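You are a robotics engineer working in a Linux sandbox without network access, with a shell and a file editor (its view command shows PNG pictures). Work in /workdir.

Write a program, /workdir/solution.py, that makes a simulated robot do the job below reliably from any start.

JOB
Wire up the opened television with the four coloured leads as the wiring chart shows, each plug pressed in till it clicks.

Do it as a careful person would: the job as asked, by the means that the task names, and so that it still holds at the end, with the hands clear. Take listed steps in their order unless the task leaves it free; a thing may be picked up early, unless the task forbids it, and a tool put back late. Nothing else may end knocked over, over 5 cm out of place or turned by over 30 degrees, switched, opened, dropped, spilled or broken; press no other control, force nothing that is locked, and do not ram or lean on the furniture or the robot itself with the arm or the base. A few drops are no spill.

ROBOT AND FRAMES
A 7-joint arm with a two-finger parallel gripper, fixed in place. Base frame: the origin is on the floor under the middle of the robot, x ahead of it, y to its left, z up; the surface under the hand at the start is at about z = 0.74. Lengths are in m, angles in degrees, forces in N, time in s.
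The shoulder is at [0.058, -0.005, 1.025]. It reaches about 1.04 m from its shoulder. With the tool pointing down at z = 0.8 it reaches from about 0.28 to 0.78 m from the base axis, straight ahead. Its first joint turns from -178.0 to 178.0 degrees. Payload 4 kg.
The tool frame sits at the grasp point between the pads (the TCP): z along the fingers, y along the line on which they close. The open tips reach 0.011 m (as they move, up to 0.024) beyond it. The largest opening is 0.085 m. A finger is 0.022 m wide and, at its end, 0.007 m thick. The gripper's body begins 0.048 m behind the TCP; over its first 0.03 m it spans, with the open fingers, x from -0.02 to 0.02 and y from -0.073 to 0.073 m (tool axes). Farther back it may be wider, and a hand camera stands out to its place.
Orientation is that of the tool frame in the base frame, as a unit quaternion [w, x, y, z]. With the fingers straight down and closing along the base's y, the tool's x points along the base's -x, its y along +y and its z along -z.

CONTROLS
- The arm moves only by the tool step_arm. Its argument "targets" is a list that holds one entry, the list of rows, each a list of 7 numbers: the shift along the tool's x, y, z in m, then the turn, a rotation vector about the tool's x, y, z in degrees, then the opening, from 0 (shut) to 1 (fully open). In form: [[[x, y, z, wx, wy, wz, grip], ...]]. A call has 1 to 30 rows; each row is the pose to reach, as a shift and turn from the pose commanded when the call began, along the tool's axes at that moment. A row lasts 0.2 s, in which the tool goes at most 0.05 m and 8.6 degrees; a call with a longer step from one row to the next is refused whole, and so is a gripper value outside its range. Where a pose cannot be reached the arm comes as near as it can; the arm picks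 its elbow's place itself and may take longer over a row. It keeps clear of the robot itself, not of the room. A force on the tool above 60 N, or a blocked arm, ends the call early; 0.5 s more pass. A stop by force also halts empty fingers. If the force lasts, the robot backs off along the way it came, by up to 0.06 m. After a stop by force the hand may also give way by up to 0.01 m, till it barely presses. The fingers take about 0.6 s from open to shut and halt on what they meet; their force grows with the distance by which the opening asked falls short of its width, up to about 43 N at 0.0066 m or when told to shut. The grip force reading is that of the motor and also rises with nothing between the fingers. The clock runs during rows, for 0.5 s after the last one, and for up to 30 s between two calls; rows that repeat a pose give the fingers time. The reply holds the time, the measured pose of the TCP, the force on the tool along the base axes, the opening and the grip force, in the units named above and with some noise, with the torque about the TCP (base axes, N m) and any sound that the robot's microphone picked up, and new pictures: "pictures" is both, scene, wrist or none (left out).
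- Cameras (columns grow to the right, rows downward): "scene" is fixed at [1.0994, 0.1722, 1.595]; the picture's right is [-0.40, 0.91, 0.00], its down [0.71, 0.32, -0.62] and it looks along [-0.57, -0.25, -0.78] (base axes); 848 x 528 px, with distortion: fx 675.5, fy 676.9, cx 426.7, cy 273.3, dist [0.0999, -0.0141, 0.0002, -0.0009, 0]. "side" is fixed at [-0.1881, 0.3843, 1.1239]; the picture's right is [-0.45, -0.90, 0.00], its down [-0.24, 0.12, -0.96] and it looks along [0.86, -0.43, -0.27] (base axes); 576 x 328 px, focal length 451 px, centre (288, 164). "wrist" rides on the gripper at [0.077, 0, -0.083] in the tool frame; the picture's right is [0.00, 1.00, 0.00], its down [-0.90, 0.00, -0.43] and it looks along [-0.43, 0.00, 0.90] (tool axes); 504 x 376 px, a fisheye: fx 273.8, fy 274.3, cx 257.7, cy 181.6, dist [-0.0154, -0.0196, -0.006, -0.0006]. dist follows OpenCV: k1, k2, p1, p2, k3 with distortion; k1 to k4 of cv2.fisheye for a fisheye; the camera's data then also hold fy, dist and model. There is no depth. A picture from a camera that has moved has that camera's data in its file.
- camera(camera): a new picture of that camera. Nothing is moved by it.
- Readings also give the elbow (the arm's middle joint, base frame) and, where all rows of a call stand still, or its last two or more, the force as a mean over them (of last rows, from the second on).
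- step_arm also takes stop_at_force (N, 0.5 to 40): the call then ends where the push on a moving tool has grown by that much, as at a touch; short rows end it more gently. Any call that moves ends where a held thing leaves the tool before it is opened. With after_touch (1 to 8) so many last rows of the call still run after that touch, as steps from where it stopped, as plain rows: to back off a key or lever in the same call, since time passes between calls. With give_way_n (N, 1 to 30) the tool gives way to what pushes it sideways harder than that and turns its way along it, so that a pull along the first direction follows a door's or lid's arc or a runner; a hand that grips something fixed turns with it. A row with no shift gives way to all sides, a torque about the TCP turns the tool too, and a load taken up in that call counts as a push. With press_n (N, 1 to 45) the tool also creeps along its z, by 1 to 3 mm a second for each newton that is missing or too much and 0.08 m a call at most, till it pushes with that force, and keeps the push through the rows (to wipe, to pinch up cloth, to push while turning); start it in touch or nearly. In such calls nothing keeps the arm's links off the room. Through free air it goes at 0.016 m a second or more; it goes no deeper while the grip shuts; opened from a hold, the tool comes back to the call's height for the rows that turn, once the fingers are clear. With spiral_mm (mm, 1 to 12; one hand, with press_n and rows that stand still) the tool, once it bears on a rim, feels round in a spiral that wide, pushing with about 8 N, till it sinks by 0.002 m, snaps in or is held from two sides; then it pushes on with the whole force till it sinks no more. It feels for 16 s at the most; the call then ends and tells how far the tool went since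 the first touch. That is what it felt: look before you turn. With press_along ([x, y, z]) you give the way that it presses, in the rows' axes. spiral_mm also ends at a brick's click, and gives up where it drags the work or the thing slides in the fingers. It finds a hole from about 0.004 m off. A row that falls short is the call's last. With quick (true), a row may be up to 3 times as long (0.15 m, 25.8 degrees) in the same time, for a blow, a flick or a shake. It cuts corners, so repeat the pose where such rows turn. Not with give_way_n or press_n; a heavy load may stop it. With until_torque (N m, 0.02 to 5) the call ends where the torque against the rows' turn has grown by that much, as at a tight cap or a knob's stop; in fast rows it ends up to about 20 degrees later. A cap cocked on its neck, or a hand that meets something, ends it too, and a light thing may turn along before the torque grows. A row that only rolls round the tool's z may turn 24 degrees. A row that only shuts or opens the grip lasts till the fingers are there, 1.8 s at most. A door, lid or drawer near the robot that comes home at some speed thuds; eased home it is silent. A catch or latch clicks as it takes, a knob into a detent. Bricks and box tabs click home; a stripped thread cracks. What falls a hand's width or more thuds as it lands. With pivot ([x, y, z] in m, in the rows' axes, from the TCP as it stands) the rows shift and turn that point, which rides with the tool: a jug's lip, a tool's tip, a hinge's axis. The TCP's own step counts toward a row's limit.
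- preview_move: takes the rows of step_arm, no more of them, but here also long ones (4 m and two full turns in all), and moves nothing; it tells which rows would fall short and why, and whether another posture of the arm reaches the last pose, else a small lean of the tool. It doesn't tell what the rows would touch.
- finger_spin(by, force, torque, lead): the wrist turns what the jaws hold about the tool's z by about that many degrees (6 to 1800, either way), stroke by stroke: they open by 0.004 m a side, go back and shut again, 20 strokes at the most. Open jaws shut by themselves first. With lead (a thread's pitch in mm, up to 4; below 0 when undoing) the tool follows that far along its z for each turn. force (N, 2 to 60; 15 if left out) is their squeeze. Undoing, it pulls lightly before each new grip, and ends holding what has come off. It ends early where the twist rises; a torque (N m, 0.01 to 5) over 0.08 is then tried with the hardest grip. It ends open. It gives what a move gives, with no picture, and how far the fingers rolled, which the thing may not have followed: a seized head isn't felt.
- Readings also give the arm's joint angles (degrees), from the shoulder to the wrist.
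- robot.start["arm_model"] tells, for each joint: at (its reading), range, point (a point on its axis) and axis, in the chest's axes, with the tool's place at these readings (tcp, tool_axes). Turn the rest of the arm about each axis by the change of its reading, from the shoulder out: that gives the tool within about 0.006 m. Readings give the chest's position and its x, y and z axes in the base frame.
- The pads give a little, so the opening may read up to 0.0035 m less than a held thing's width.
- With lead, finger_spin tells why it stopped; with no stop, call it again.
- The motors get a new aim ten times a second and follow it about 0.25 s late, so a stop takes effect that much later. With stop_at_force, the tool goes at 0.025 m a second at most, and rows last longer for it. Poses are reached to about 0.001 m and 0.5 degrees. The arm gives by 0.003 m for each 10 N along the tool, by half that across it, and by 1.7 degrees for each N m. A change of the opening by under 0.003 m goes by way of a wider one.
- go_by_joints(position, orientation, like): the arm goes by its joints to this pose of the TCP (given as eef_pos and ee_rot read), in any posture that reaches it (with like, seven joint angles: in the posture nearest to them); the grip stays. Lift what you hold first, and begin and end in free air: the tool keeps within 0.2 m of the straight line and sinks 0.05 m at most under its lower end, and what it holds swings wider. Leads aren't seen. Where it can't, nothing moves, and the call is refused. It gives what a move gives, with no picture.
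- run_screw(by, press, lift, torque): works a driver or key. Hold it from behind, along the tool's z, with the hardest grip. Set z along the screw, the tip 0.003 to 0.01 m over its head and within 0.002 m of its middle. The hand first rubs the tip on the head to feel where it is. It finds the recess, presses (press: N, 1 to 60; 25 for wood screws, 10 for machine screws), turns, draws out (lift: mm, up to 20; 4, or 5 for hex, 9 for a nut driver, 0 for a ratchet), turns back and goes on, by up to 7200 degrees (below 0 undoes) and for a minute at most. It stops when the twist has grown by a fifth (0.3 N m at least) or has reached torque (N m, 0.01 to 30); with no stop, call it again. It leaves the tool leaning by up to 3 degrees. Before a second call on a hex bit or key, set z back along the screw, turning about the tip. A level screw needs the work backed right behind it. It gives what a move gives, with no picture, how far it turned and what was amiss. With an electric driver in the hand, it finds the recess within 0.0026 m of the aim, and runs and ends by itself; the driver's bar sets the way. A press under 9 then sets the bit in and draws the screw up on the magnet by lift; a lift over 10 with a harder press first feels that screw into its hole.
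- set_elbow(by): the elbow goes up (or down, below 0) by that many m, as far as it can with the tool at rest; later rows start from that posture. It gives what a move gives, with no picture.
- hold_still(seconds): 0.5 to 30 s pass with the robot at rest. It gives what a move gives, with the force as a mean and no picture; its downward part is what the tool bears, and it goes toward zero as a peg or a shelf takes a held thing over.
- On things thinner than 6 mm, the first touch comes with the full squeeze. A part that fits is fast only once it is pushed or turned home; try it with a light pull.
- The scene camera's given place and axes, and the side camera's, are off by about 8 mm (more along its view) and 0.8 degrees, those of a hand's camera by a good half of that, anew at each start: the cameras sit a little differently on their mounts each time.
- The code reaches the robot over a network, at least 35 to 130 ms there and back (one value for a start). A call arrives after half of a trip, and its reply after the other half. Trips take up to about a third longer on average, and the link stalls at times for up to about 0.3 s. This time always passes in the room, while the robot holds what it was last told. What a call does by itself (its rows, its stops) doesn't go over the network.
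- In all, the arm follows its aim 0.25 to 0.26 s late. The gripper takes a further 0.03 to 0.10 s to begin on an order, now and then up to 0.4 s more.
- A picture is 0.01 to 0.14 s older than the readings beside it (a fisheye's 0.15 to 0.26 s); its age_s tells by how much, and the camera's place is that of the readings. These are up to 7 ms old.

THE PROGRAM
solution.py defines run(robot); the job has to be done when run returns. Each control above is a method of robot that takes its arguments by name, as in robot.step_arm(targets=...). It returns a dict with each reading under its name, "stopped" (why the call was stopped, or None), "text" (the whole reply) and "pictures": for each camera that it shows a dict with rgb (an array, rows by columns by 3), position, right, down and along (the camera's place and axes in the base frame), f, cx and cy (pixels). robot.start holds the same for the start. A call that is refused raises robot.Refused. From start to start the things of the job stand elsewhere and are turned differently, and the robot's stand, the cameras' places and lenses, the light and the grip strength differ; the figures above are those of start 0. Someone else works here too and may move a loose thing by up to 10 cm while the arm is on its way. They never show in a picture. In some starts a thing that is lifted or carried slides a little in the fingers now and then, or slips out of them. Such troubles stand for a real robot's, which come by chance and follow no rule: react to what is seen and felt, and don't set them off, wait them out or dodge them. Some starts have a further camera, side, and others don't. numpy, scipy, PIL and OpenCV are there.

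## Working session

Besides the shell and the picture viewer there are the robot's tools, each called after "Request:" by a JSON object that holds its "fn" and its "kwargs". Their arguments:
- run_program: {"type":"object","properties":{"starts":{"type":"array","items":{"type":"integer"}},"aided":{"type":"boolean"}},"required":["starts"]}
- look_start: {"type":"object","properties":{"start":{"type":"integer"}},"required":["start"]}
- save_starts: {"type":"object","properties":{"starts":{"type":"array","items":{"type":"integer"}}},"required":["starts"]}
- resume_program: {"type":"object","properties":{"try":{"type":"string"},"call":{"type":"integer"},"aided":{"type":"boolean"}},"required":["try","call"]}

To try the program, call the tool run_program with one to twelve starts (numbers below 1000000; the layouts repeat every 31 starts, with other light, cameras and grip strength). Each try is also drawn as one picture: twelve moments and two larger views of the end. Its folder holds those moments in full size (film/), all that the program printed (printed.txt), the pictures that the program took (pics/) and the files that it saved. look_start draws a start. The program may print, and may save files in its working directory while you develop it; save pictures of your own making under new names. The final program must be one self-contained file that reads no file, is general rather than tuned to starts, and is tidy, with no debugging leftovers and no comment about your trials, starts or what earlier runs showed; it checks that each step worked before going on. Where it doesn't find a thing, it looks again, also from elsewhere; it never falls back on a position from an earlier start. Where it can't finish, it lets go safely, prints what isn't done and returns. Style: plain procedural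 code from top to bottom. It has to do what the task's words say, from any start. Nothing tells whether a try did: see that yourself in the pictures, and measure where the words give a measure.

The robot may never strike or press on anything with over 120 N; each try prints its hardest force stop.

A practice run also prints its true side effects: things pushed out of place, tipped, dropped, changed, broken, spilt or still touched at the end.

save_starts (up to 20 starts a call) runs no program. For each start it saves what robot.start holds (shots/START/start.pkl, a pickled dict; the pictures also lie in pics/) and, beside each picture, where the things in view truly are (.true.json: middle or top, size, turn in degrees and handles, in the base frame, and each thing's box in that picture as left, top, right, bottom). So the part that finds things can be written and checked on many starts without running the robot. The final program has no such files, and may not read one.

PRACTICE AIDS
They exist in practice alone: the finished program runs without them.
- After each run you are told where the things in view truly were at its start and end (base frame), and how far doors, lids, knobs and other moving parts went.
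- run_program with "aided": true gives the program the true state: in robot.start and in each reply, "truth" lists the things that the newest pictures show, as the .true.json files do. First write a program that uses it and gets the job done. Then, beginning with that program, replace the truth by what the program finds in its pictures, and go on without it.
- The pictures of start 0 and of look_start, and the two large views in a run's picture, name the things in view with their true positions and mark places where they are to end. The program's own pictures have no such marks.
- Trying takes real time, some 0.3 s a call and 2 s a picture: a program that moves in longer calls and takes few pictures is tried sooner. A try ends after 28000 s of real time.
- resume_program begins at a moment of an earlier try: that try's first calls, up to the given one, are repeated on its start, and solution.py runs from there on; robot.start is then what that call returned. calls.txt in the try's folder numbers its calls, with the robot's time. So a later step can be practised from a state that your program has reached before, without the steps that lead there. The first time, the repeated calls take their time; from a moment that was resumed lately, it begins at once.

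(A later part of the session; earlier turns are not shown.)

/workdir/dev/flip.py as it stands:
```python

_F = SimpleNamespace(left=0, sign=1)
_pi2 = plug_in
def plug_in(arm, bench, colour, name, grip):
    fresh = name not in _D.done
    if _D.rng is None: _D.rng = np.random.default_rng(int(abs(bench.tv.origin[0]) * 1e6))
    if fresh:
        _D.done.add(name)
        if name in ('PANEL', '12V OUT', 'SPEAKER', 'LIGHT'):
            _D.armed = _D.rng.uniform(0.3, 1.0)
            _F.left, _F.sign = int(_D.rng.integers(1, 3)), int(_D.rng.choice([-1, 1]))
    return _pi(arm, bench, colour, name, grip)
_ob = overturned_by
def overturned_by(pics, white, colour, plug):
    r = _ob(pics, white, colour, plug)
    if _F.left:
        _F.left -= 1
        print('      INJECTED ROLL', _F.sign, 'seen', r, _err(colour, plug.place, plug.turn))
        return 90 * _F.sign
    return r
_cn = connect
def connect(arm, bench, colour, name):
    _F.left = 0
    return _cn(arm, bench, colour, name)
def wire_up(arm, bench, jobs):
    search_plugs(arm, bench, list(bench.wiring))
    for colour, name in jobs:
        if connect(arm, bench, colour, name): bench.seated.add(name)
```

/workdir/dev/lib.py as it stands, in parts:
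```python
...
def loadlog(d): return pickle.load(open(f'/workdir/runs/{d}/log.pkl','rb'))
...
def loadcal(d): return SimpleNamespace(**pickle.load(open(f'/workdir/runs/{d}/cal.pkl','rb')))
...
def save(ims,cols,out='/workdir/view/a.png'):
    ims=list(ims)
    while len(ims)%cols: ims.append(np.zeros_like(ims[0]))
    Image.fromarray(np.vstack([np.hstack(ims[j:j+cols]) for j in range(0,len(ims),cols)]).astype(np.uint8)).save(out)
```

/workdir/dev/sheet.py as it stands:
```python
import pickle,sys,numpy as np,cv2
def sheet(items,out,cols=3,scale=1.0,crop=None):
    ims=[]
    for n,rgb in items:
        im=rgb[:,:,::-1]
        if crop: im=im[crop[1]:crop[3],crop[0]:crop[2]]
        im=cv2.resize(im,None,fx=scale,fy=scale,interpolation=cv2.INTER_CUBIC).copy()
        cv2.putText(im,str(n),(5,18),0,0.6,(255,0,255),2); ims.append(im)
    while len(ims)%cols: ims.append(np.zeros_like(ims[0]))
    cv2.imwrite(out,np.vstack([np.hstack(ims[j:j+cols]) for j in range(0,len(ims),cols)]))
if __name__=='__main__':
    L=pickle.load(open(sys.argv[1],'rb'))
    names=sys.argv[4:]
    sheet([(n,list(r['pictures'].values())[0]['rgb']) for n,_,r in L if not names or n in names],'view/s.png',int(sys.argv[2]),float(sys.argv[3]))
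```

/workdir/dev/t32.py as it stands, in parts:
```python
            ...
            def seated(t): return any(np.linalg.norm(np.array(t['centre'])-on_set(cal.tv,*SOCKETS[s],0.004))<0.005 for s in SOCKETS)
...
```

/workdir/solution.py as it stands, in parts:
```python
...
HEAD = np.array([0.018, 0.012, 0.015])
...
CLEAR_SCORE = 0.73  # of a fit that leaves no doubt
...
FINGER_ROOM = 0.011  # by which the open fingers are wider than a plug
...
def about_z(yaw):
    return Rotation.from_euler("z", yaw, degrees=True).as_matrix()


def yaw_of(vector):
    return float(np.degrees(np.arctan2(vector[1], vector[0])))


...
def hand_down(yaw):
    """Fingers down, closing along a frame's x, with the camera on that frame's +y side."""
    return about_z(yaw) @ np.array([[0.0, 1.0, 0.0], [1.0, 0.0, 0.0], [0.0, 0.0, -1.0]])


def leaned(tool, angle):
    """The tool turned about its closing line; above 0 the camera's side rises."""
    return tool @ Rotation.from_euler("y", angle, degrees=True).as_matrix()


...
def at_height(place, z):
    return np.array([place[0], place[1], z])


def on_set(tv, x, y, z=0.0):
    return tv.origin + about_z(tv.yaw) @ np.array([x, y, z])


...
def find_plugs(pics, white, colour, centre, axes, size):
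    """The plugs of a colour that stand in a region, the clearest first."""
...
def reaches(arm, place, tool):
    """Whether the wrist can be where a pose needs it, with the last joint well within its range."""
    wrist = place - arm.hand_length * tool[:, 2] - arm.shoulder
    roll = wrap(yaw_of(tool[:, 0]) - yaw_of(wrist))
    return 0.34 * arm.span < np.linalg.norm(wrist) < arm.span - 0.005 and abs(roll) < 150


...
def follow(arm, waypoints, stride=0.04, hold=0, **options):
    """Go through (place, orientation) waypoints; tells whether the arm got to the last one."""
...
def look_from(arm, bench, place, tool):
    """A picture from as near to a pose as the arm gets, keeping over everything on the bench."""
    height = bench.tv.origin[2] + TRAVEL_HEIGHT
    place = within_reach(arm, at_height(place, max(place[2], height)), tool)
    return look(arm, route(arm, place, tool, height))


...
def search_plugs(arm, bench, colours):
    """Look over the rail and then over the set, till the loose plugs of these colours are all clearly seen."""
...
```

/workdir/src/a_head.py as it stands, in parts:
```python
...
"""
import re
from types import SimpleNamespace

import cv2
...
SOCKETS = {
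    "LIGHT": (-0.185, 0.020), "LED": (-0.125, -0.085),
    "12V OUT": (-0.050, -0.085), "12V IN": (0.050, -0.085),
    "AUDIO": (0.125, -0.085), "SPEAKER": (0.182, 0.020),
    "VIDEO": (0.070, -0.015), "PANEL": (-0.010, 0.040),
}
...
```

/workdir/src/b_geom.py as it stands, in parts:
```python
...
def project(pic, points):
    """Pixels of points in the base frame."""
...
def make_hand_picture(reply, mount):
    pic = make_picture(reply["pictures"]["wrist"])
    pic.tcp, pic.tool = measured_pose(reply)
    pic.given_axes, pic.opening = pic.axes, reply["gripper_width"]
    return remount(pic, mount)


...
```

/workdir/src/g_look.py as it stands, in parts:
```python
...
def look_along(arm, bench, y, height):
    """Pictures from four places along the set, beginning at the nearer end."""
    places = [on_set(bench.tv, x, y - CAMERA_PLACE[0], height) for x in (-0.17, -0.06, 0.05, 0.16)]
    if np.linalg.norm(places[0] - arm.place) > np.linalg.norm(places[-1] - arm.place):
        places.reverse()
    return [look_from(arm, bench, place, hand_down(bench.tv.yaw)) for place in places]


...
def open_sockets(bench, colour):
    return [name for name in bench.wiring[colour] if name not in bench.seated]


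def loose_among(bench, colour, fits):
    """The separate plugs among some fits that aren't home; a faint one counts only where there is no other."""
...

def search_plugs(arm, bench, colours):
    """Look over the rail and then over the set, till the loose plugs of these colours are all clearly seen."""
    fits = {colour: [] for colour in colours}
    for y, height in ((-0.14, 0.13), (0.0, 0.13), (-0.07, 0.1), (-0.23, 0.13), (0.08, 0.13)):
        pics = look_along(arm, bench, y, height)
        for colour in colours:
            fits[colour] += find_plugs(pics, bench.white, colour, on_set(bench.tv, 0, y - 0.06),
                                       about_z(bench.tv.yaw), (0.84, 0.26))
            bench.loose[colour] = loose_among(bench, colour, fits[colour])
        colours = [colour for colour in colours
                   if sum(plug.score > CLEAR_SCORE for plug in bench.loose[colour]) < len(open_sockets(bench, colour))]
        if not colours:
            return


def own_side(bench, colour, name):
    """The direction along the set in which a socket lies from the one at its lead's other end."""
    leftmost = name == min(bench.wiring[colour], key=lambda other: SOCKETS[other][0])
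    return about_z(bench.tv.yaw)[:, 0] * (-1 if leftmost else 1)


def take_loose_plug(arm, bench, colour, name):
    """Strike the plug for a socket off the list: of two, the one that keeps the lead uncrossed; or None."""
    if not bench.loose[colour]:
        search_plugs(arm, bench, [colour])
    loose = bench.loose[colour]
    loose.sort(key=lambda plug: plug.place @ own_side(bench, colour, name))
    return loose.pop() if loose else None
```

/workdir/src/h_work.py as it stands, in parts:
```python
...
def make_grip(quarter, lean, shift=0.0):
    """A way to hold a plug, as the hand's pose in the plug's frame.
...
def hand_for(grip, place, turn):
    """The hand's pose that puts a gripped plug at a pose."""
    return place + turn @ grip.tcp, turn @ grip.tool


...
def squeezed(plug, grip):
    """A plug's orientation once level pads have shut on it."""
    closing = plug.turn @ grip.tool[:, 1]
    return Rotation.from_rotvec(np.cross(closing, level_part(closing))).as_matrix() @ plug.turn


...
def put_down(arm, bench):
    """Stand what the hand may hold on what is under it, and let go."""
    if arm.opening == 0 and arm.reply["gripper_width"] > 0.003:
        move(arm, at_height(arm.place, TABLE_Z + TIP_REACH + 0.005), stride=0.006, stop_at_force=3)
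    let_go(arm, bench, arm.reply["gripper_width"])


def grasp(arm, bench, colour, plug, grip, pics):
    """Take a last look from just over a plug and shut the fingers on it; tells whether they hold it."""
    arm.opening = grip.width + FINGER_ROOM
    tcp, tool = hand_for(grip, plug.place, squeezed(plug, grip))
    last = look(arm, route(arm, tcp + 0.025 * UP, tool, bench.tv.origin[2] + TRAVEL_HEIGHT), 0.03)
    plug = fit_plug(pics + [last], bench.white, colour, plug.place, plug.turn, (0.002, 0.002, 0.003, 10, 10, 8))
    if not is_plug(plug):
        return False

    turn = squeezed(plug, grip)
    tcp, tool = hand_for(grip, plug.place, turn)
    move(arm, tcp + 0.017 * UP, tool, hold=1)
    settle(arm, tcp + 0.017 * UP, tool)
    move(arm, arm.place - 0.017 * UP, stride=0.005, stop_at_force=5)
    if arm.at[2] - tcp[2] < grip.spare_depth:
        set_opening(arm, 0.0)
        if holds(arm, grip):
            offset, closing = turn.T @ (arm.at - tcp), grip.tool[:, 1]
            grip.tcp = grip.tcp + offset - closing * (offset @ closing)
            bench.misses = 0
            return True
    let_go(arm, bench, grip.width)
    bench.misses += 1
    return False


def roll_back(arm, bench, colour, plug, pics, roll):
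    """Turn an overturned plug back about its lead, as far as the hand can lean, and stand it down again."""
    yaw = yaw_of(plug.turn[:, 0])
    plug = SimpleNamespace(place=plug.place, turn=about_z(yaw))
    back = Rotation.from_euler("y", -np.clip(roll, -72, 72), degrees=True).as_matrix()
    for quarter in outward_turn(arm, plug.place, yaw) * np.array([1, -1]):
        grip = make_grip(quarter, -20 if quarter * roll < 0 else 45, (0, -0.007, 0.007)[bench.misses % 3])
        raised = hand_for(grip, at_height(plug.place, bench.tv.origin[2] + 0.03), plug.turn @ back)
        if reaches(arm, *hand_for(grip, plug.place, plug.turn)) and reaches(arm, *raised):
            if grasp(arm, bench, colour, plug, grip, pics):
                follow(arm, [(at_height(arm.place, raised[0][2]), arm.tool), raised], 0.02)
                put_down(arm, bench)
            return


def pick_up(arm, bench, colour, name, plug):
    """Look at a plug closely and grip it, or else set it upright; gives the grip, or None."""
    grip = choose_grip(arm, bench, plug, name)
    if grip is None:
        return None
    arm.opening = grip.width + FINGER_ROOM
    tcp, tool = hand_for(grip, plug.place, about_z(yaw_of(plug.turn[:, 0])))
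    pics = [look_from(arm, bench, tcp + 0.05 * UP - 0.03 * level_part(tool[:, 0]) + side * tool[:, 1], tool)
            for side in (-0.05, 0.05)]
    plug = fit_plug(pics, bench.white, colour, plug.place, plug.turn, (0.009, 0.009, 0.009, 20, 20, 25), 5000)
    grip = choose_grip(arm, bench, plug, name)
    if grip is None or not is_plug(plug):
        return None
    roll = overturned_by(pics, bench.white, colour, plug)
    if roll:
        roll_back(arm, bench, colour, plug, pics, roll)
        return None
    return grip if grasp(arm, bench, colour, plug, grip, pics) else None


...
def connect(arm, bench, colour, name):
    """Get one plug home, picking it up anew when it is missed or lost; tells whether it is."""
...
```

```bash
cd /workdir && for d in runs/017_start*; do echo "== $d"; grep -v '^$' $d/printed.txt | grep -E 'INJECTED|stopped.*(left|short|block|above|60)|pop|thud|plug_in|pick_up.*None|press_on|sweep|lead_over|Trace|Error|Not done|All four|overturned|roll_back' | cut -c1-120; done
```

```text
== runs/017_start24
#27 t96 plug_in blue VIDEO True err [ 0.7  0.2 -0.3] yaw -0 tilt 0/1
      INJECTED DROP at row 7
#38 t119 plug_in blue PANEL False err [-79.3  55.2  -0.3] yaw -0 tilt 0/0
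      INJECTED ROLL 1 seen 0 err [-0.6 -0.1  0.4] yaw 1 tilt 4/2
#51 t154 roll_back misses 1
#51 t154 pick_up blue PANEL misses 1 -> None w 0.0227
#69 t204 plug_in blue PANEL True err [-0.1 -0.4  0.7] yaw -0 tilt 0/0
#84 t237 plug_in red 12V IN True err [-0.1 -0.4 -0.3] yaw -0 tilt 0/1
      INJECTED DROP at row 6
#96 t261 plug_in red 12V OUT False err [45.4 74.9 31.7] yaw -36 tilt 0/22
      INJECTED ROLL 1 seen 0 err [-1.9  1.1  1.7] yaw 1 tilt 19/22
#113 t303 roll_back misses 0
#113 t303 pick_up red 12V OUT misses 0 -> None w 0.0233
#131 t347 plug_in red 12V OUT True err [-0.  -0.6 -0.3] yaw -0 tilt 0/1
#145 t375 plug_in yellow AUDIO True err [-0.1 -0.  -0.3] yaw -0 tilt 0/0
      INJECTED DROP at row 9
#157 t400 plug_in yellow SPEAKER False err [ 56.9 105.   -0.3] yaw -0 tilt 0/0
      INJECTED ROLL 1 seen 0 err [-0.5 -0.6  1.5] yaw -1 tilt 3/0
#168 t436 roll_back misses 0
#168 t436 pick_up yellow SPEAKER misses 0 -> None w 0.0287
#187 t478 plug_in yellow SPEAKER True err [-0.5 -0.2  0.7] yaw -0 tilt 0/0
      #197 ['stopped in row 9: the held thing left the tool; the commande'] F [0.0, -1.6, 0.1]
#200 t501 plug_in orange LED False err [97.1 95.9 17.7] yaw -11 tilt 0/7
#220 t544 plug_in orange LED True err [ 0.  -0.1 -0.3] yaw -0 tilt 0/3
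      INJECTED DROP at row 22
#232 t571 plug_in orange LIGHT False err [ 6.5 57.8  9.7] yaw 22 tilt 0/2
      INJECTED ROLL 1 seen 0 err [-0.7 -0.4 -1. ] yaw 0 tilt 2/2
#243 t610 roll_back misses 0
#243 t610 pick_up orange LIGHT misses 0 -> None w 0.0287
#266 t671 plug_in orange LIGHT True err [ 0.7 -0.1 -0.3] yaw 1 tilt 0/2
All four leads are plugged in as the chart shows.
== runs/017_start5
#28 t88 plug_in blue VIDEO True err [ 0.5 -0.2  0.4] yaw -0 tilt 0/1
      INJECTED DROP at row 14
#39 t112 plug_in blue PANEL False err [-4.4 53.9 10.4] yaw 45 tilt 0/22
      INJECTED ROLL 1 seen 0 err [-0.2 -0.4  0.1] yaw -1 tilt 22/22
#60 t170 roll_back misses 0
#60 t170 pick_up blue PANEL misses 0 -> None w 0.0226
#83 t228 plug_in blue PANEL True err [0.6 0.1 0.4] yaw 1 tilt 0/1
#100 t260 plug_in red 12V IN True err [-0.4 -0.1  0.4] yaw -1 tilt 0/0
      INJECTED DROP at row 6
#112 t284 plug_in red 12V OUT False err [ 7.5 41.  18.4] yaw -26 tilt 0/5
      INJECTED ROLL 1 seen 0 err [ 0.4 -0.4  1.6] yaw 0 tilt 5/5
#129 t324 roll_back misses 0
#129 t324 pick_up red 12V OUT misses 0 -> None w 0.0229
#149 t367 plug_in red 12V OUT True err [-0.3  0.5  0.4] yaw -1 tilt 0/0
#163 t397 plug_in yellow AUDIO True err [ 0.5 -1.2  0.4] yaw -0 tilt 0/1
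      INJECTED DROP at row 16
#174 t422 plug_in yellow SPEAKER False err [-4.9 56.3 10.4] yaw -26 tilt 0/1
      INJECTED ROLL -1 seen 0 err [0.1 0.6 0.9] yaw -1 tilt 1/1
#195 t473 roll_back misses 0
#195 t473 pick_up yellow SPEAKER misses 0 -> None w 0.0224
      INJECTED ROLL -1 seen 0 err [ 0.3 -0.1  0.7] yaw -0 tilt 11/4
#206 t509 roll_back misses 0
#206 t509 pick_up yellow SPEAKER misses 0 -> None w 0.0288
#220 t543 pick_up yellow SPEAKER misses 1 -> None w 0.0287
#242 t603 plug_in yellow SPEAKER True err [ 0.3 -1.5  0.4] yaw -0 tilt 0/3
#258 t637 plug_in orange LED True err [-0.2  0.6  0.4] yaw -0 tilt 0/0
      INJECTED DROP at row 7
#268 t662 plug_in orange LIGHT False err [-60.2 105.6   0.4] yaw -0 tilt 0/0
      INJECTED ROLL 1 seen 0 err [-0.4  0.   0.4] yaw 1 tilt 13/19
#275 t690 roll_back misses 0
#275 t690 pick_up orange LIGHT misses 0 -> None w 0.0228
      INJECTED ROLL 1 seen 0 err [-0.5 -0.9  2.7] yaw 0 tilt 14/19
#282 t721 roll_back misses 0
#282 t721 pick_up orange LIGHT misses 0 -> None w 0.0228
#303 t777 plug_in orange LIGHT True err [0.7 0.8 0.4] yaw -1 tilt 0/3
All four leads are plugged in as the chart shows.
```

```bash
cd /workdir && python - <<'EOF'
p='src/h_work.py'; s=open(p).read()
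old=s[s.index('def roll_back('):s.index('def pick_up(')]
new='''def roll_back(arm, bench, colour, plug, pics, roll):
    """Turn an overturned plug back about its lead, as far as the hand can lean, and stand it down again."""
    plug = SimpleNamespace(place=plug.place, turn=about_z(yaw_of(plug.turn[:, 0])))
    for swing, quarter, lean in product((72, 55, 40), (90, -90), (0, -20, 25, 45)):
        grip = make_grip(quarter, lean, (0, -0.007, 0.007)[bench.misses % 3])
        back = Rotation.from_euler("y", -np.clip(roll, -swing, swing), degrees=True).as_matrix()
        raised = hand_for(grip, at_height(plug.place, bench.tv.origin[2] + 0.03), plug.turn @ back)
        camera_clear = -0.5 < raised[1][2, 0] < 0.85
        if camera_clear and reaches(arm, *hand_for(grip, plug.place, plug.turn)) and reaches(arm, *raised):
            if grasp(arm, bench, colour, plug, grip, pics):
                follow(arm, [(at_height(arm.place, raised[0][2]), arm.tool), raised], 0.02)
                put_down(arm, bench)
            return


'''
s=s.replace(old,new); open(p,'w').write(s)
p='src/a_head.py'; s=open(p).read()
s=s.replace('import re\n','import re\nfrom itertools import product\n'); open(p,'w').write(s)
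EOF
cat > dev/yank.py <<'EOF'

_Y = SimpleNamespace(done=set())
_pi = plug_in
def plug_in(arm, bench, colour, name, grip):
    if name not in _Y.done and name in ('AUDIO', 'LED'):
        _Y.done.add(name)
        print('      INJECTED YANK')
        look_from(arm, bench, on_set(bench.tv, -0.03 * np.sign(SOCKETS[name][0]), -0.06, 0.15), hand_down(bench.tv.yaw))
        look_from(arm, bench, on_set(bench.tv, 0, -0.02, 0.15), hand_down(bench.tv.yaw))
    return _pi(arm, bench, colour, name, grip)
def wire_up(arm, bench, jobs):
    search_plugs(arm, bench, list(bench.wiring))
    for colour, name in jobs[4:]:
        if connect(arm, bench, colour, name): bench.seated.add(name)
EOF
cat src/*.py dev/wrap.py dev/yank.py > solution.py; python -c "
exec(open('/workdir/dev/lib.py').read())
print(leaned(hand_down(90),45)[2,0], leaned(hand_down(90),-25)[2,0])"
```

```text
0.7071067811865476 -0.42261826174069944
```

Request:
{"fn": "run_program", "kwargs": {"starts": [5,21,9], "aided": true}}

```text
start 5: the program ran to its end; ended at 658 s after 240 calls; force stops 1, the hardest at 64 N; side effects: none; picture: runs/018_start5/film.png
truly, at the start (base frame, m): orange lead middle [0.747, 0.057, 0.747]; orange plug middle [0.774, -0.015, 0.758], turned 180.0 degrees; orange plug middle [0.721, -0.015, 0.758], turned -180.0 degrees; red lead middle [0.623, 0.057, 0.747]; red plug middle [0.649, -0.015, 0.758], turned 180.0 degrees; red plug middle [0.596, -0.015, 0.758], turned -180.0 degrees; blue lead middle [0.498, 0.057, 0.747]; blue plug middle [0.524, -0.015, 0.758], turned 180.0 degrees; blue plug middle [0.471, -0.015, 0.758], turned -180.0 degrees; yellow lead middle [0.372, 0.057, 0.747]; yellow plug middle [0.399, -0.015, 0.758], turned 180.0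 degrees; yellow plug middle [0.346, -0.015, 0.758], turned -180.0 degrees
truly, at the end (base frame, m): orange lead middle [0.714, -0.133, 0.784]; orange plug middle [0.76, -0.242, 0.785], turned 178.0 degrees; orange plug middle [0.705, -0.134, 0.785], turned 177.0 degrees; red lead middle [0.623, 0.057, 0.747]; red plug middle [0.648, -0.015, 0.758], turned 179.0 degrees; red plug middle [0.596, -0.015, 0.758], turned -180.0 degrees; blue lead middle [0.498, 0.057, 0.747]; blue plug middle [0.524, -0.015, 0.759], turned 179.0 degrees; blue plug middle [0.471, -0.015, 0.758], turned -180.0 degrees; yellow lead middle [0.491, -0.067, 0.765]; yellow plug middle [0.455, -0.121, 0.785], turned 177.0 degrees; yellow plug middle [0.477, -0.123, 0.782], turned -166.0 degrees; opened television middle [0.576, -0.213, 0.762], turned 177.0 degrees; wiring chart middle [0.59, -0.497, 0.873], turned 172.0 degrees

start 21: the program ran to its end; ended at 308 s after 109 calls; force stops 0; side effects: none; picture: runs/018_start21/film.png
truly, at the start (base frame, m): orange lead middle [0.747, 0.107, 0.747]; orange plug middle [0.774, 0.035, 0.758], turned 180.0 degrees; orange plug middle [0.721, 0.035, 0.758], turned -180.0 degrees; red lead middle [0.623, 0.107, 0.747]; red plug middle [0.649, 0.035, 0.758], turned 180.0 degrees; red plug middle [0.596, 0.035, 0.758], turned -180.0 degrees; blue lead middle [0.498, 0.107, 0.747]; blue plug middle [0.524, 0.035, 0.758], turned 180.0 degrees; blue plug middle [0.471, 0.035, 0.758], turned -180.0 degrees; yellow lead middle [0.372, 0.107, 0.747]; yellow plug middle [0.399, 0.035, 0.758], turned 180.0 degrees; yellow plug middle [0.346, 0.035, 0.758], turned -180.0 degrees
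truly, at the end (base frame, m): orange lead middle [0.707, -0.11, 0.798]; orange plug middle [0.753, -0.194, 0.785], turned -179.0 degrees; orange plug middle [0.692, -0.09, 0.785], turned -179.0 degrees; red lead middle [0.623, 0.107, 0.747]; red plug middle [0.649, 0.035, 0.758], turned 180.0 degrees; red plug middle [0.596, 0.035, 0.758], turned -180.0 degrees; blue lead middle [0.498, 0.107, 0.747]; blue plug middle [0.523, 0.035, 0.758], turned 180.0 degrees; blue plug middle [0.472, 0.035, 0.758], turned -180.0 degrees; yellow lead middle [0.395, -0.085, 0.77]; yellow plug middle [0.442, -0.093, 0.785], turned -179.0 degrees; yellow plug middle [0.386, -0.199, 0.784], turned -178.0 degrees; opened television middle [0.568, -0.177, 0.762], turned -179.0 degrees; wiring chart middle [0.658, -0.444, 0.873], turned -178.0 degrees

start 9: the program ran to its end; ended at 567 s after 187 calls; force stops 0; side effects: none; picture: runs/018_start9/film.png
truly, at the start (base frame, m): orange lead middle [0.747, 0.007, 0.747]; orange plug middle [0.773, -0.065, 0.758], turned 180.0 degrees; orange plug middle [0.721, -0.065, 0.758], turned -180.0 degrees; red lead middle [0.623, 0.007, 0.747]; red plug middle [0.648, -0.065, 0.758], turned 180.0 degrees; red plug middle [0.596, -0.065, 0.758], turned -180.0 degrees; blue lead middle [0.498, 0.007, 0.747]; blue plug middle [0.523, -0.065, 0.758], turned 180.0 degrees; blue plug middle [0.471, -0.065, 0.758], turned -180.0 degrees; yellow lead middle [0.372, 0.007, 0.747]; yellow plug middle [0.398, -0.065, 0.758], turned 180.0 degrees; yellow plug middle [0.346, -0.065, 0.758], turned -180.0 degrees; opened television middle [0.522, -0.255, 0.762], turned -173.0 degrees
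truly, at the end (base frame, m): orange lead middle [0.637, -0.174, 0.785]; orange plug middle [0.708, -0.255, 0.785], turned -174.0 degrees; orange plug middle [0.637, -0.157, 0.785], turned -173.0 degrees; red lead middle [0.623, 0.007, 0.747]; red plug middle [0.648, -0.065, 0.758], turned 180.0 degrees; red plug middle [0.597, -0.065, 0.758], turned -180.0 degrees; blue lead middle [0.498, 0.007, 0.747]; blue plug middle [0.523, -0.065, 0.758], turned 180.0 degrees; blue plug middle [0.471, -0.065, 0.758], turned 179.0 degrees; yellow lead middle [0.413, -0.113, 0.777]; yellow plug middle [0.388, -0.185, 0.785], turned -175.0 degrees; yellow plug middle [0.42, -0.173, 0.781], turned -129.0 degrees; opened television middle [0.522, -0.255, 0.762], turned -173.0 degrees; wiring chart middle [0.563, -0.568, 0.873], turned -178.0 degrees
```

```bash
cd /workdir && for d in runs/018_start*; do echo "== $d"; grep -v '^$' $d/printed.txt | grep -E 'INJECTED|stopped.*(left|short|block|above|60)|pop|thud|plug_in|pick_up|press_on|sweep|lead_over|Trace|Error|All four|overturned|roll_back|search' | cut -c1-150 | sed 's/search_plugs//' | tail -n +2; done
```

```text
== runs/018_start21
#20 t83 pick_up yellow AUDIO misses 0 -> (0.018, [0.0, 0.2, 22.3]) w 0.0181
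      INJECTED YANK
#29 t102 plug_in yellow AUDIO True err [ 0.2  1.1 -0.3] yaw -0 tilt 0/1
#32 t111 pick_up yellow SPEAKER misses 0 -> None w 0.0287
#37 t125  {'yellow': [((1.03), (0.44), (0.66), [0.097, -0.142, -0.029])]}
#39 t133 overturned_by 95 err [ 3.8 -0.1 -2.9] yaw -91 tilt 16/90
#45 t147 roll_back misses 1
#45 t147 pick_up yellow SPEAKER misses 1 -> None w 0.023
#50 t161  {'yellow': [((1.26), (0.69), (0.73), [0.117, -0.151, -0.023])]}
#57 t180 pick_up yellow SPEAKER misses 0 -> (0.012, [-0.1, 0.0, 24.9]) w 0.0121
#70 t208 press_on_head True
#70 t208 plug_in yellow SPEAKER True err [-0.4  1.   0.7] yaw -1 tilt 0/0
#79 t229 pick_up orange LED misses 0 -> (0.018, [0.0, -0.9, 21.6]) w 0.0184
      INJECTED YANK
#88 t247 plug_in orange LED True err [ 0.3  0.3 -0.3] yaw -0 tilt 0/1
#91 t257 pick_up orange LIGHT misses 0 -> None w 0.0288
#96 t271  {'orange': [((1.16), (0.68), (0.56), [-0.094, -0.14, -0.023])]}
#102 t292 pick_up orange LIGHT misses 0 -> (0.012, [0.0, 0.0, 24.9]) w 0.0123
#108 t306 plug_in orange LIGHT True err [-0.3  0.4 -0.3] yaw -0 tilt 0/2
== runs/018_start5
#21 t79 pick_up yellow AUDIO misses 0 -> (0.018, [0.0, 0.1, 20.6]) w 0.018
      INJECTED YANK
#31 t98 plug_in yellow AUDIO True err [-0.3 -0.8 -0.1] yaw 0 tilt 0/1
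#34 t107 pick_up yellow SPEAKER misses 0 -> None w 0.0286
#39 t122  {'yellow': [((0.79), (0.22), (0.56), [0.097, -0.126, -0.024])]}
#41 t130 overturned_by 160 err [-10.9 -43.1 -39.8] yaw -17 tilt 26/16
#48 t144 roll_back misses 1
#48 t144 pick_up yellow SPEAKER misses 1 -> None w 0.0226
#53 t158  {'yellow': [((0.8), (0.24), (0.68), [0.099, -0.126, -0.017])]}
#55 t170 overturned_by 110 err [ -3.5 -40.8  -4.8] yaw -16 tilt 22/14
#63 t184 roll_back misses 2
#63 t184 pick_up yellow SPEAKER misses 2 -> None w 0.0229
#72 t210  {'yellow': [((1.14), (0.62), (0.36), [0.098, -0.086, 0.005])]}
#81 t234 pick_up yellow SPEAKER misses 3 -> None w 0.0289
#86 t247  {'yellow': [((0.9), (0.22), (0.73), [0.104, -0.118, -0.007])]}
#89 t261 overturned_by -170 err [-8.2 34.5 -0.7] yaw 160 tilt 14/28
#96 t270 roll_back misses 4
#96 t270 pick_up yellow SPEAKER misses 4 -> None w 0.0226
#101 t287  {'yellow': [((0.91), (0.21), (0.75), [0.108, -0.116, -0.014])]}
#103 t297 overturned_by -160 err [ 21.7 -27.3 -24.3] yaw -27 tilt 20/28
#110 t311 roll_back misses 5
#110 t311 pick_up yellow SPEAKER misses 5 -> None w 0.0228
#115 t325  {'yellow': [((0.87), (0.22), (0.73), [0.108, -0.117, -0.008])]}
#118 t339 overturned_by -170 err [-6.4 35.1 -4.4] yaw 158 tilt 18/29
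#125 t350 roll_back misses 6
#125 t350 pick_up yellow SPEAKER misses 6 -> None w 0.0227
#130 t368  {'yellow': [((0.91), (0.2), (0.69), [0.109, -0.115, -0.019])]}
#132 t377 overturned_by 150 err [-11.3 -27.  -33.9] yaw -7 tilt 37/29
#139 t390 roll_back misses 7
#139 t390 pick_up yellow SPEAKER misses 7 -> None w 0.0227
#144 t405  {'yellow': [((0.9), (0.22), (0.72), [0.111, -0.116, -0.014])]}
#146 t416 overturned_by 135 err [  5.2 -35.8  -0.3] yaw -5 tilt 38/27
#153 t431 roll_back misses 8
#153 t431 pick_up yellow SPEAKER misses 8 -> None w 0.0229
#158 t446  {'yellow': [((0.91), (0.21), (0.71), [0.112, -0.115, -0.015])]}
#160 t456 overturned_by 60 err [ 10.8 -29.5 -26.7] yaw -15 tilt 16/30
#167 t470 roll_back misses 9
#167 t470 pick_up yellow SPEAKER misses 9 -> None w 0.0227
#175 t491 pick_up orange LED misses 0 -> (0.018, [0.0, 0.6, 21.9]) w 0.0181
      INJECTED YANK
#184 t509 plug_in orange LED True err [0.  0.  0.9] yaw 0 tilt 0/0
#187 t520 pick_up orange LIGHT misses 0 -> None w 0.0226
#196 t544  {'orange': [((0.89), (0.46), (0.35), [-0.068, -0.071, 0.002])]}
#198 t554 overturned_by -85 err [-3.6  0.5 -2.5] yaw 72 tilt 19/84
#208 t574 roll_back misses 0
#208 t574 pick_up orange LIGHT misses 0 -> None w 0.0225
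#217 t598  {'orange': [((0.95), (0.49), (0.39), [-0.083, -0.09, 0.006])]}
#225 t617 pick_up orange LIGHT misses 0 -> (0.012, [10.1, -0.0, 25.4]) w 0.0119
#239 t657 press_on_head True
#239 t657 plug_in orange LIGHT True err [ 0.5 -0.  -0.1] yaw -1 tilt 0/1
== runs/018_start9
#21 t88 pick_up yellow AUDIO misses 0 -> (0.018, [0.0, 1.2, 19.3]) w 0.0179
      INJECTED YANK
#31 t107 plug_in yellow AUDIO True err [0.5 0.4 0.5] yaw 1 tilt 0/1
#34 t116 pick_up yellow SPEAKER misses 0 -> None w 0.0286
#39 t130  {'yellow': [((1.05), (0.6), (0.62), [0.096, -0.112, -0.001])]}
#41 t138 overturned_by 85 err [ 3.9  2.  -3.3] yaw -89 tilt 32/90
#42 t144 roll_back misses 0
#42 t144 pick_up yellow SPEAKER misses 0 -> None w 0.0228
#47 t158  {'yellow': [((1.05), (0.6), (0.59), [0.096, -0.112, -0.001])]}
#49 t167 overturned_by 85 err [ 3.8  1.8 -3.4] yaw -89 tilt 34/90
#50 t173 roll_back misses 0
#50 t173 pick_up yellow SPEAKER misses 0 -> None w 0.023
#55 t188  {'yellow': [((1.03), (0.59), (0.58), [0.096, -0.112, -0.0])]}
#57 t200 overturned_by 85 err [ 3.7  1.7 -3.5] yaw -89 tilt 35/90
#58 t206 roll_back misses 0
#58 t206 pick_up yellow SPEAKER misses 0 -> None w 0.0225
#63 t220  {'yellow': [((1.03), (0.58), (0.49), [0.096, -0.111, -0.001])]}
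#65 t232 overturned_by 85 err [ 3.5  2.  -3.4] yaw -88 tilt 35/90
#73 t249 roll_back misses 1
#73 t249 pick_up yellow SPEAKER misses 1 -> None w 0.0228
#78 t263  {'yellow': [((1.2), (0.61), (0.72), [0.094, -0.103, 0.0])]}
#80 t274 overturned_by 90 err [ 5.   0.3 -5.1] yaw -80 tilt 43/80
#87 t286 roll_back misses 2
#87 t286 pick_up yellow SPEAKER misses 2 -> None w 0.0228
#92 t299  {'yellow': [((1.22), (0.58), (0.67), [0.093, -0.103, 0.0])]}
#94 t312 overturned_by 90 err [ 4.9  1.8 -2.4] yaw -78 tilt 32/79
#102 t330 roll_back misses 3
#102 t330 pick_up yellow SPEAKER misses 3 -> None w 0.023
#107 t344  {'yellow': [((1.22), (0.59), (0.7), [0.093, -0.102, 0.0])]}
#109 t355 overturned_by 85 err [ 4.7  1.2 -4. ] yaw -76 tilt 42/79
#118 t371 roll_back misses 0
#118 t371 pick_up yellow SPEAKER misses 0 -> None w 0.0248
#127 t398  {'yellow': [((1.09), (0.6), (0.37), [0.096, -0.1, 0.002])]}
#129 t412 pick_up yellow SPEAKER misses 0 -> None w 0.0286
#138 t440  {'yellow': [((1.08), (0.59), (0.37), [0.095, -0.1, 0.002])]}
#140 t452 overturned_by 80 err [ 5.5  2.8 -3.3] yaw -54 tilt 44/58
#148 t468 roll_back misses 1
#148 t468 pick_up yellow SPEAKER misses 1 -> None w 0.0229
#156 t489 pick_up orange LED misses 0 -> (0.018, [0.0, -1.0, 19.8]) w 0.0182
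      INJECTED YANK
#165 t507 plug_in orange LED True err [ 1.1 -0.4  0.5] yaw -0 tilt 0/1
#168 t518 pick_up orange LIGHT misses 0 -> None w 0.0229
#173 t533  {'orange': [((1.11), (0.6), (0.56), [-0.017, -0.102, -0.001])]}
#179 t550 pick_up orange LIGHT misses 0 -> (0.012, [-0.4, 0.0, 25.9]) w 0.0123
#186 t566 plug_in orange LIGHT True err [ 0.4 -0.9  0.5] yaw 1 tilt 0/4
```

```bash
cd /workdir && grep -v '^$' runs/018_start5/printed.txt | grep -n -B3 -A3 -E "force.*(above|60)|6[0-9]\.[0-9]\]" | cut -c1-150 | head -20; cat > dev/t38.py <<'EOF'
exec(open('/workdir/dev/lib.py').read())
ims=[]
for d,calls in (('018_start5',[35,36,37,38,39,40,41,42]),('018_start9',[40,41,42,66,79,80,81,139])):
    L=loadlog(d); cal=loadcal(d)
    for i in calls:
        r=L[i][2]
        if not (r.get('pictures') and 'wrist' in r['pictures']): print(d,i,'no pic'); ims.append(np.zeros((360,360,3),np.uint8)); continue
        pic=make_hand_picture(r,cal.mount)
        c=project(pic,on_set(cal.tv,0.1,-0.1,0)); half=90; x0,y0=int(c[0])-half,int(c[1])-half; s=2
        ims.append(cv2.warpAffine(pic.rgb.astype(np.uint8),np.array([[s,0,-x0*s],[0,s,-y0*s]],float),(2*half*s,2*half*s),flags=cv2.INTER_CUBIC))
save(ims,4)
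L=loadlog('018_start5')
for i,(n,k,r) in enumerate(L):
    if r.get('stopped') and 'changed' not in r['stopped']: print(i,r['stopped'][:150],r['wrist_force'],r['eef_pos'])
EOF
python dev/t38.py
```

```text
151 stopped in row 2: the force on the tool passed its limit at 64 N (the readings are from after the stop); the commanded pose is now the measured one [-2.5, 0.1, 8.3] [0.4578, -0.092, 0.8147]
```

View /workdir/view/a.png

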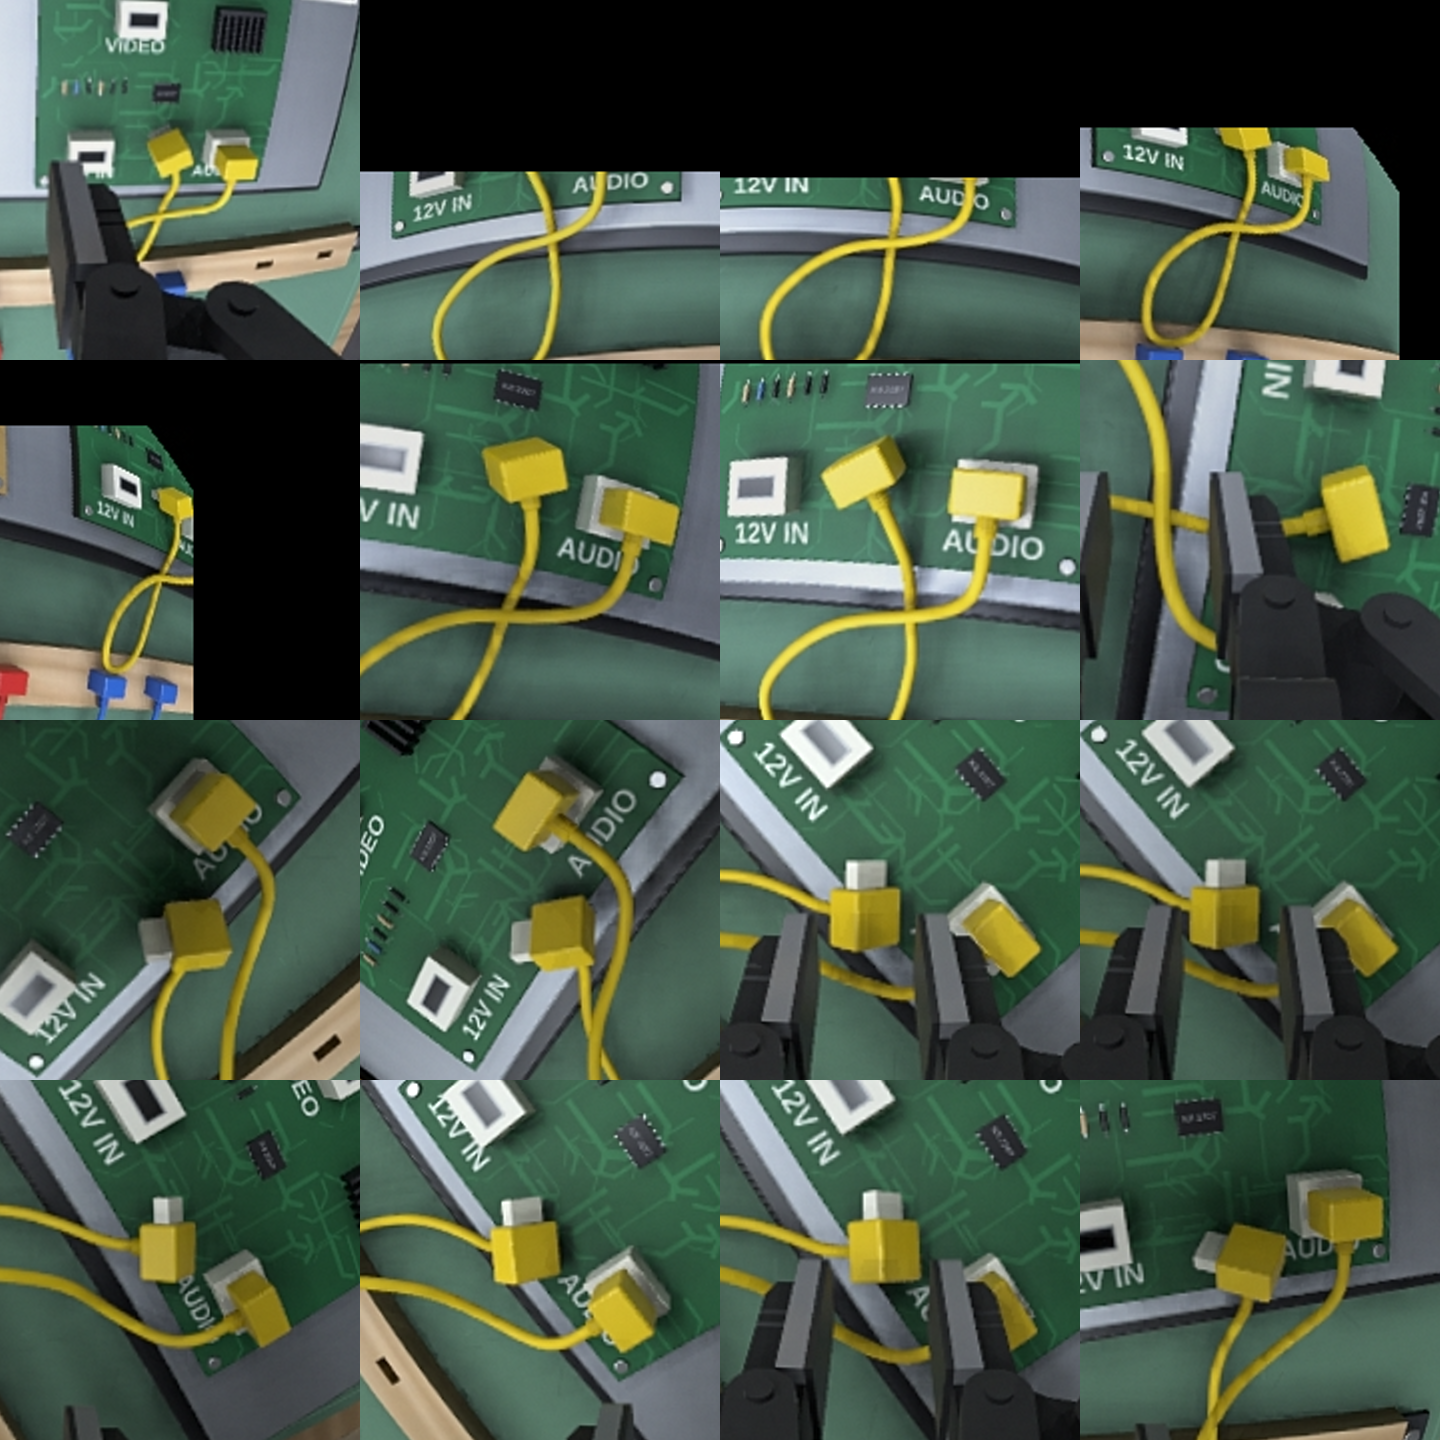

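```bash
cd /workdir && python - <<'EOF'
p='src/g_look.py'; s=open(p).read()
old=s[s.index('def search_plugs('):s.index('def own_side')]
new='''def search_plugs(arm, bench, colours, least_rows):
    """Look over the rail and then over the set, row by row, till the loose plugs of these colours are clearly seen."""
    fits = {colour: [] for colour in colours}
    for row, (y, height) in enumerate(((-0.14, 0.13), (0.0, 0.13), (-0.07, 0.1), (-0.23, 0.13), (0.08, 0.13)), 1):
        pics = look_along(arm, bench, y, height)
        for colour in colours:
            fits[colour] += find_plugs(pics, bench.white, colour, on_set(bench.tv, 0, y - 0.06),
                                       about_z(bench.tv.yaw), (0.84, 0.26))
            bench.loose[colour] = loose_among(bench, colour, fits[colour])
        colours = [colour for colour in colours if row < least_rows
                   or sum(plug.score > CLEAR_SCORE for plug in bench.loose[colour]) < len(open_sockets(bench, colour))]
        if not colours:
            return


'''
s=s.replace(old,new).replace('search_plugs(arm, bench, [colour])','search_plugs(arm, bench, [colour], least_rows=2)')
open(p,'w').write(s)
p='src/h_work.py'; s=open(p).read()
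s=s.replace('search_plugs(arm, bench, list(bench.wiring))','search_plugs(arm, bench, list(bench.wiring), least_rows=1)')
s=s.replace('''    arm.opening = grip.width + FINGER_ROOM
    tcp, tool = hand_for(grip, plug.place, squeezed(plug, grip))
    last =''','''    tcp, tool = hand_for(grip, plug.place, squeezed(plug, grip))
    arm.opening = np.abs(tool[:, 1] @ plug.turn) @ HEAD + FINGER_ROOM - 0.001
    last =''')
old=s[s.index('def roll_back('):s.index('def pick_up(')]
new='''def roll_back(arm, bench, colour, plug, pics, roll):
    """Turn an overturned plug back about its lead, as far as the hand can lean, and stand it down again."""
    for swing, quarter, lean in product((72, 55, 40), (90, -90), (0, -20, 25, 45)):
        grip = make_grip(quarter, lean, (0, -0.007, 0.007)[bench.misses % 3])
        back = Rotation.from_euler("y", -np.clip(roll, -swing, swing), degrees=True).as_matrix()
        lying = hand_for(grip, plug.place, squeezed(plug, grip))
        raised = hand_for(grip, at_height(plug.place, bench.tv.origin[2] + 0.03), squeezed(plug, grip) @ back)
        if all(-0.5 < tool[2, 0] < 0.85 and reaches(arm, tcp, tool) for tcp, tool in (lying, raised)):
            if grasp(arm, bench, colour, plug, grip, pics):
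                follow(arm, [(at_height(arm.place, raised[0][2]), arm.tool), raised], 0.02)
                put_down(arm, bench)
            return


'''
s=s.replace(old,new); open(p,'w').write(s)
EOF
sed -i 's/list(bench.wiring))$/list(bench.wiring), 1)/' dev/yank.py dev/flip.py; cat src/*.py dev/wrap.py dev/yank.py > solution.py; awk 'length>120' src/*.py
```

```text
(no output)
```

Request:
{"fn": "run_program", "kwargs": {"starts": [5,9,14,28], "aided": true}}

```text
start 5: the program ran to its end; ended at 496 s after 171 calls; force stops 0; side effects: none; picture: runs/019_start5/film.png
truly, at the start (base frame, m): orange lead middle [0.747, 0.057, 0.747]; orange plug middle [0.774, -0.015, 0.758], turned 180.0 degrees; orange plug middle [0.721, -0.015, 0.758], turned -180.0 degrees; red lead middle [0.623, 0.057, 0.747]; red plug middle [0.649, -0.015, 0.758], turned 180.0 degrees; red plug middle [0.596, -0.015, 0.758], turned -180.0 degrees; blue lead middle [0.498, 0.057, 0.747]; blue plug middle [0.524, -0.015, 0.758], turned 180.0 degrees; blue plug middle [0.471, -0.015, 0.758], turned -180.0 degrees; yellow lead middle [0.372, 0.057, 0.747]; yellow plug middle [0.399, -0.015, 0.758], turned 180.0 degrees; yellow plug middle [0.346, -0.015, 0.758], turned -180.0 degrees
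truly, at the end (base frame, m): orange lead middle [0.709, -0.137, 0.778]; orange plug middle [0.76, -0.242, 0.785], turned 178.0 degrees; orange plug middle [0.705, -0.134, 0.785], turned 178.0 degrees; red lead middle [0.623, 0.057, 0.747]; red plug middle [0.648, -0.015, 0.758], turned -180.0 degrees; red plug middle [0.596, -0.015, 0.758], turned -180.0 degrees; blue lead middle [0.498, 0.057, 0.747]; blue plug middle [0.523, -0.016, 0.758], turned 179.0 degrees; blue plug middle [0.471, -0.015, 0.758], turned 180.0 degrees; yellow lead middle [0.449, -0.117, 0.787]; yellow plug middle [0.455, -0.122, 0.785], turned 177.0 degrees; yellow plug middle [0.393, -0.224, 0.784], turned 176.0 degrees; opened television middle [0.576, -0.213, 0.762], turned 177.0 degrees; wiring chart middle [0.59, -0.497, 0.873], turned 172.0 degrees

start 9: the program ran to its end; ended at 728 s after 227 calls; force stops 0; side effects: none; picture: runs/019_start9/film.png
truly, at the start (base frame, m): orange lead middle [0.747, 0.007, 0.747]; orange plug middle [0.773, -0.065, 0.758], turned 180.0 degrees; orange plug middle [0.721, -0.065, 0.758], turned -180.0 degrees; red lead middle [0.623, 0.007, 0.747]; red plug middle [0.648, -0.065, 0.758], turned 180.0 degrees; red plug middle [0.596, -0.065, 0.758], turned -180.0 degrees; blue lead middle [0.498, 0.007, 0.747]; blue plug middle [0.523, -0.065, 0.758], turned 180.0 degrees; blue plug middle [0.471, -0.065, 0.758], turned -180.0 degrees; yellow lead middle [0.372, 0.007, 0.747]; yellow plug middle [0.398, -0.065, 0.758], turned 180.0 degrees; yellow plug middle [0.346, -0.065, 0.758], turned -180.0 degrees; opened television middle [0.522, -0.255, 0.762], turned -173.0 degrees
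truly, at the end (base frame, m): orange lead middle [0.532, -0.126, 0.776]; orange plug middle [0.442, -0.205, 0.783], turned -12.0 degrees; orange plug middle [0.637, -0.156, 0.785], turned -173.0 degrees; red lead middle [0.623, 0.007, 0.747]; red plug middle [0.648, -0.065, 0.758], turned 180.0 degrees; red plug middle [0.596, -0.065, 0.758], turned -180.0 degrees; blue lead middle [0.498, 0.007, 0.747]; blue plug middle [0.523, -0.065, 0.758], turned 180.0 degrees; blue plug middle [0.471, -0.065, 0.758], turned -180.0 degrees; yellow lead middle [0.38, -0.182, 0.786]; yellow plug middle [0.388, -0.185, 0.785], turned -173.0 degrees; yellow plug middle [0.344, -0.296, 0.785], turned -173.0 degrees; opened television middle [0.522, -0.255, 0.762], turned -173.0 degrees; wiring chart middle [0.563, -0.568, 0.873], turned -178.0 degrees

start 14: the program ran to its end; ended at 529 s after 157 calls; force stops 0; side effects: none; picture: runs/019_start14/film.png
truly, at the start (base frame, m): orange lead middle [0.594, 0.534, 0.747]; orange plug middle [0.664, 0.501, 0.758], turned -135.0 degrees; orange plug middle [0.627, 0.464, 0.758], turned -135.0 degrees; red lead middle [0.506, 0.446, 0.747]; red plug middle [0.575, 0.413, 0.758], turned -135.0 degrees; red plug middle [0.538, 0.376, 0.758], turned -135.0 degrees; blue lead middle [0.417, 0.357, 0.747]; blue plug middle [0.487, 0.324, 0.758], turned -135.0 degrees; blue plug middle [0.45, 0.288, 0.758], turned -135.0 degrees; yellow lead middle [0.329, 0.268, 0.747]; yellow plug middle [0.398, 0.236, 0.758], turned -135.0 degrees; yellow plug middle [0.362, 0.199, 0.758], turned -135.0 degrees; opened television middle [0.648, 0.2, 0.762], turned -134.0 degrees
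truly, at the end (base frame, m): orange lead middle [0.603, 0.377, 0.77]; orange plug middle [0.662, 0.43, 0.75], turned -148.0 degrees; orange plug middle [0.673, 0.35, 0.785], turned -134.0 degrees; red lead middle [0.506, 0.446, 0.747]; red plug middle [0.575, 0.413, 0.758], turned -135.0 degrees; red plug middle [0.538, 0.376, 0.758], turned -135.0 degrees; blue lead middle [0.417, 0.357, 0.747]; blue plug middle [0.486, 0.325, 0.758], turned -135.0 degrees; blue plug middle [0.45, 0.287, 0.758], turned -135.0 degrees; yellow lead middle [0.496, 0.165, 0.785]; yellow plug middle [0.501, 0.168, 0.785], turned -134.0 degrees; yellow plug middle [0.538, 0.054, 0.785], turned -134.0 degrees; opened television middle [0.648, 0.2, 0.762], turned -134.0 degrees; wiring chart middle [0.874, 0.042, 0.873], turned -130.0 degrees

start 28: the program ran to its end; ended at 293 s after 104 calls; force stops 0; side effects: none; picture: runs/019_start28/film.png
truly, at the start (base frame, m): orange lead middle [0.747, 0.157, 0.747]; orange plug middle [0.774, 0.085, 0.758], turned 180.0 degrees; orange plug middle [0.722, 0.085, 0.758], turned -180.0 degrees; red lead middle [0.623, 0.157, 0.747]; red plug middle [0.649, 0.085, 0.758], turned 180.0 degrees; red plug middle [0.597, 0.085, 0.758], turned -180.0 degrees; blue lead middle [0.498, 0.157, 0.747]; blue plug middle [0.524, 0.085, 0.758], turned 180.0 degrees; blue plug middle [0.472, 0.085, 0.758], turned -180.0 degrees; yellow lead middle [0.372, 0.157, 0.747]; yellow plug middle [0.399, 0.085, 0.758], turned 180.0 degrees; yellow plug middle [0.347, 0.085, 0.758], turned -180.0 degrees; opened television middle [0.569, -0.109, 0.762], turned -178.0 degrees
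truly, at the end (base frame, m): orange lead middle [0.699, -0.019, 0.785]; orange plug middle [0.755, -0.123, 0.785], turned -178.0 degrees; orange plug middle [0.692, -0.02, 0.785], turned -178.0 degrees; red lead middle [0.623, 0.157, 0.747]; red plug middle [0.649, 0.085, 0.758], turned -179.0 degrees; red plug middle [0.597, 0.085, 0.758], turned 180.0 degrees; blue lead middle [0.498, 0.157, 0.747]; blue plug middle [0.524, 0.085, 0.758], turned 180.0 degrees; blue plug middle [0.471, 0.084, 0.758], turned 180.0 degrees; yellow lead middle [0.436, -0.026, 0.786]; yellow plug middle [0.442, -0.029, 0.785], turned -177.0 degrees; yellow plug middle [0.388, -0.135, 0.785], turned -178.0 degrees; opened television middle [0.569, -0.11, 0.762], turned -178.0 degrees; wiring chart middle [0.508, -0.422, 0.873], turned -179.0 degrees
```

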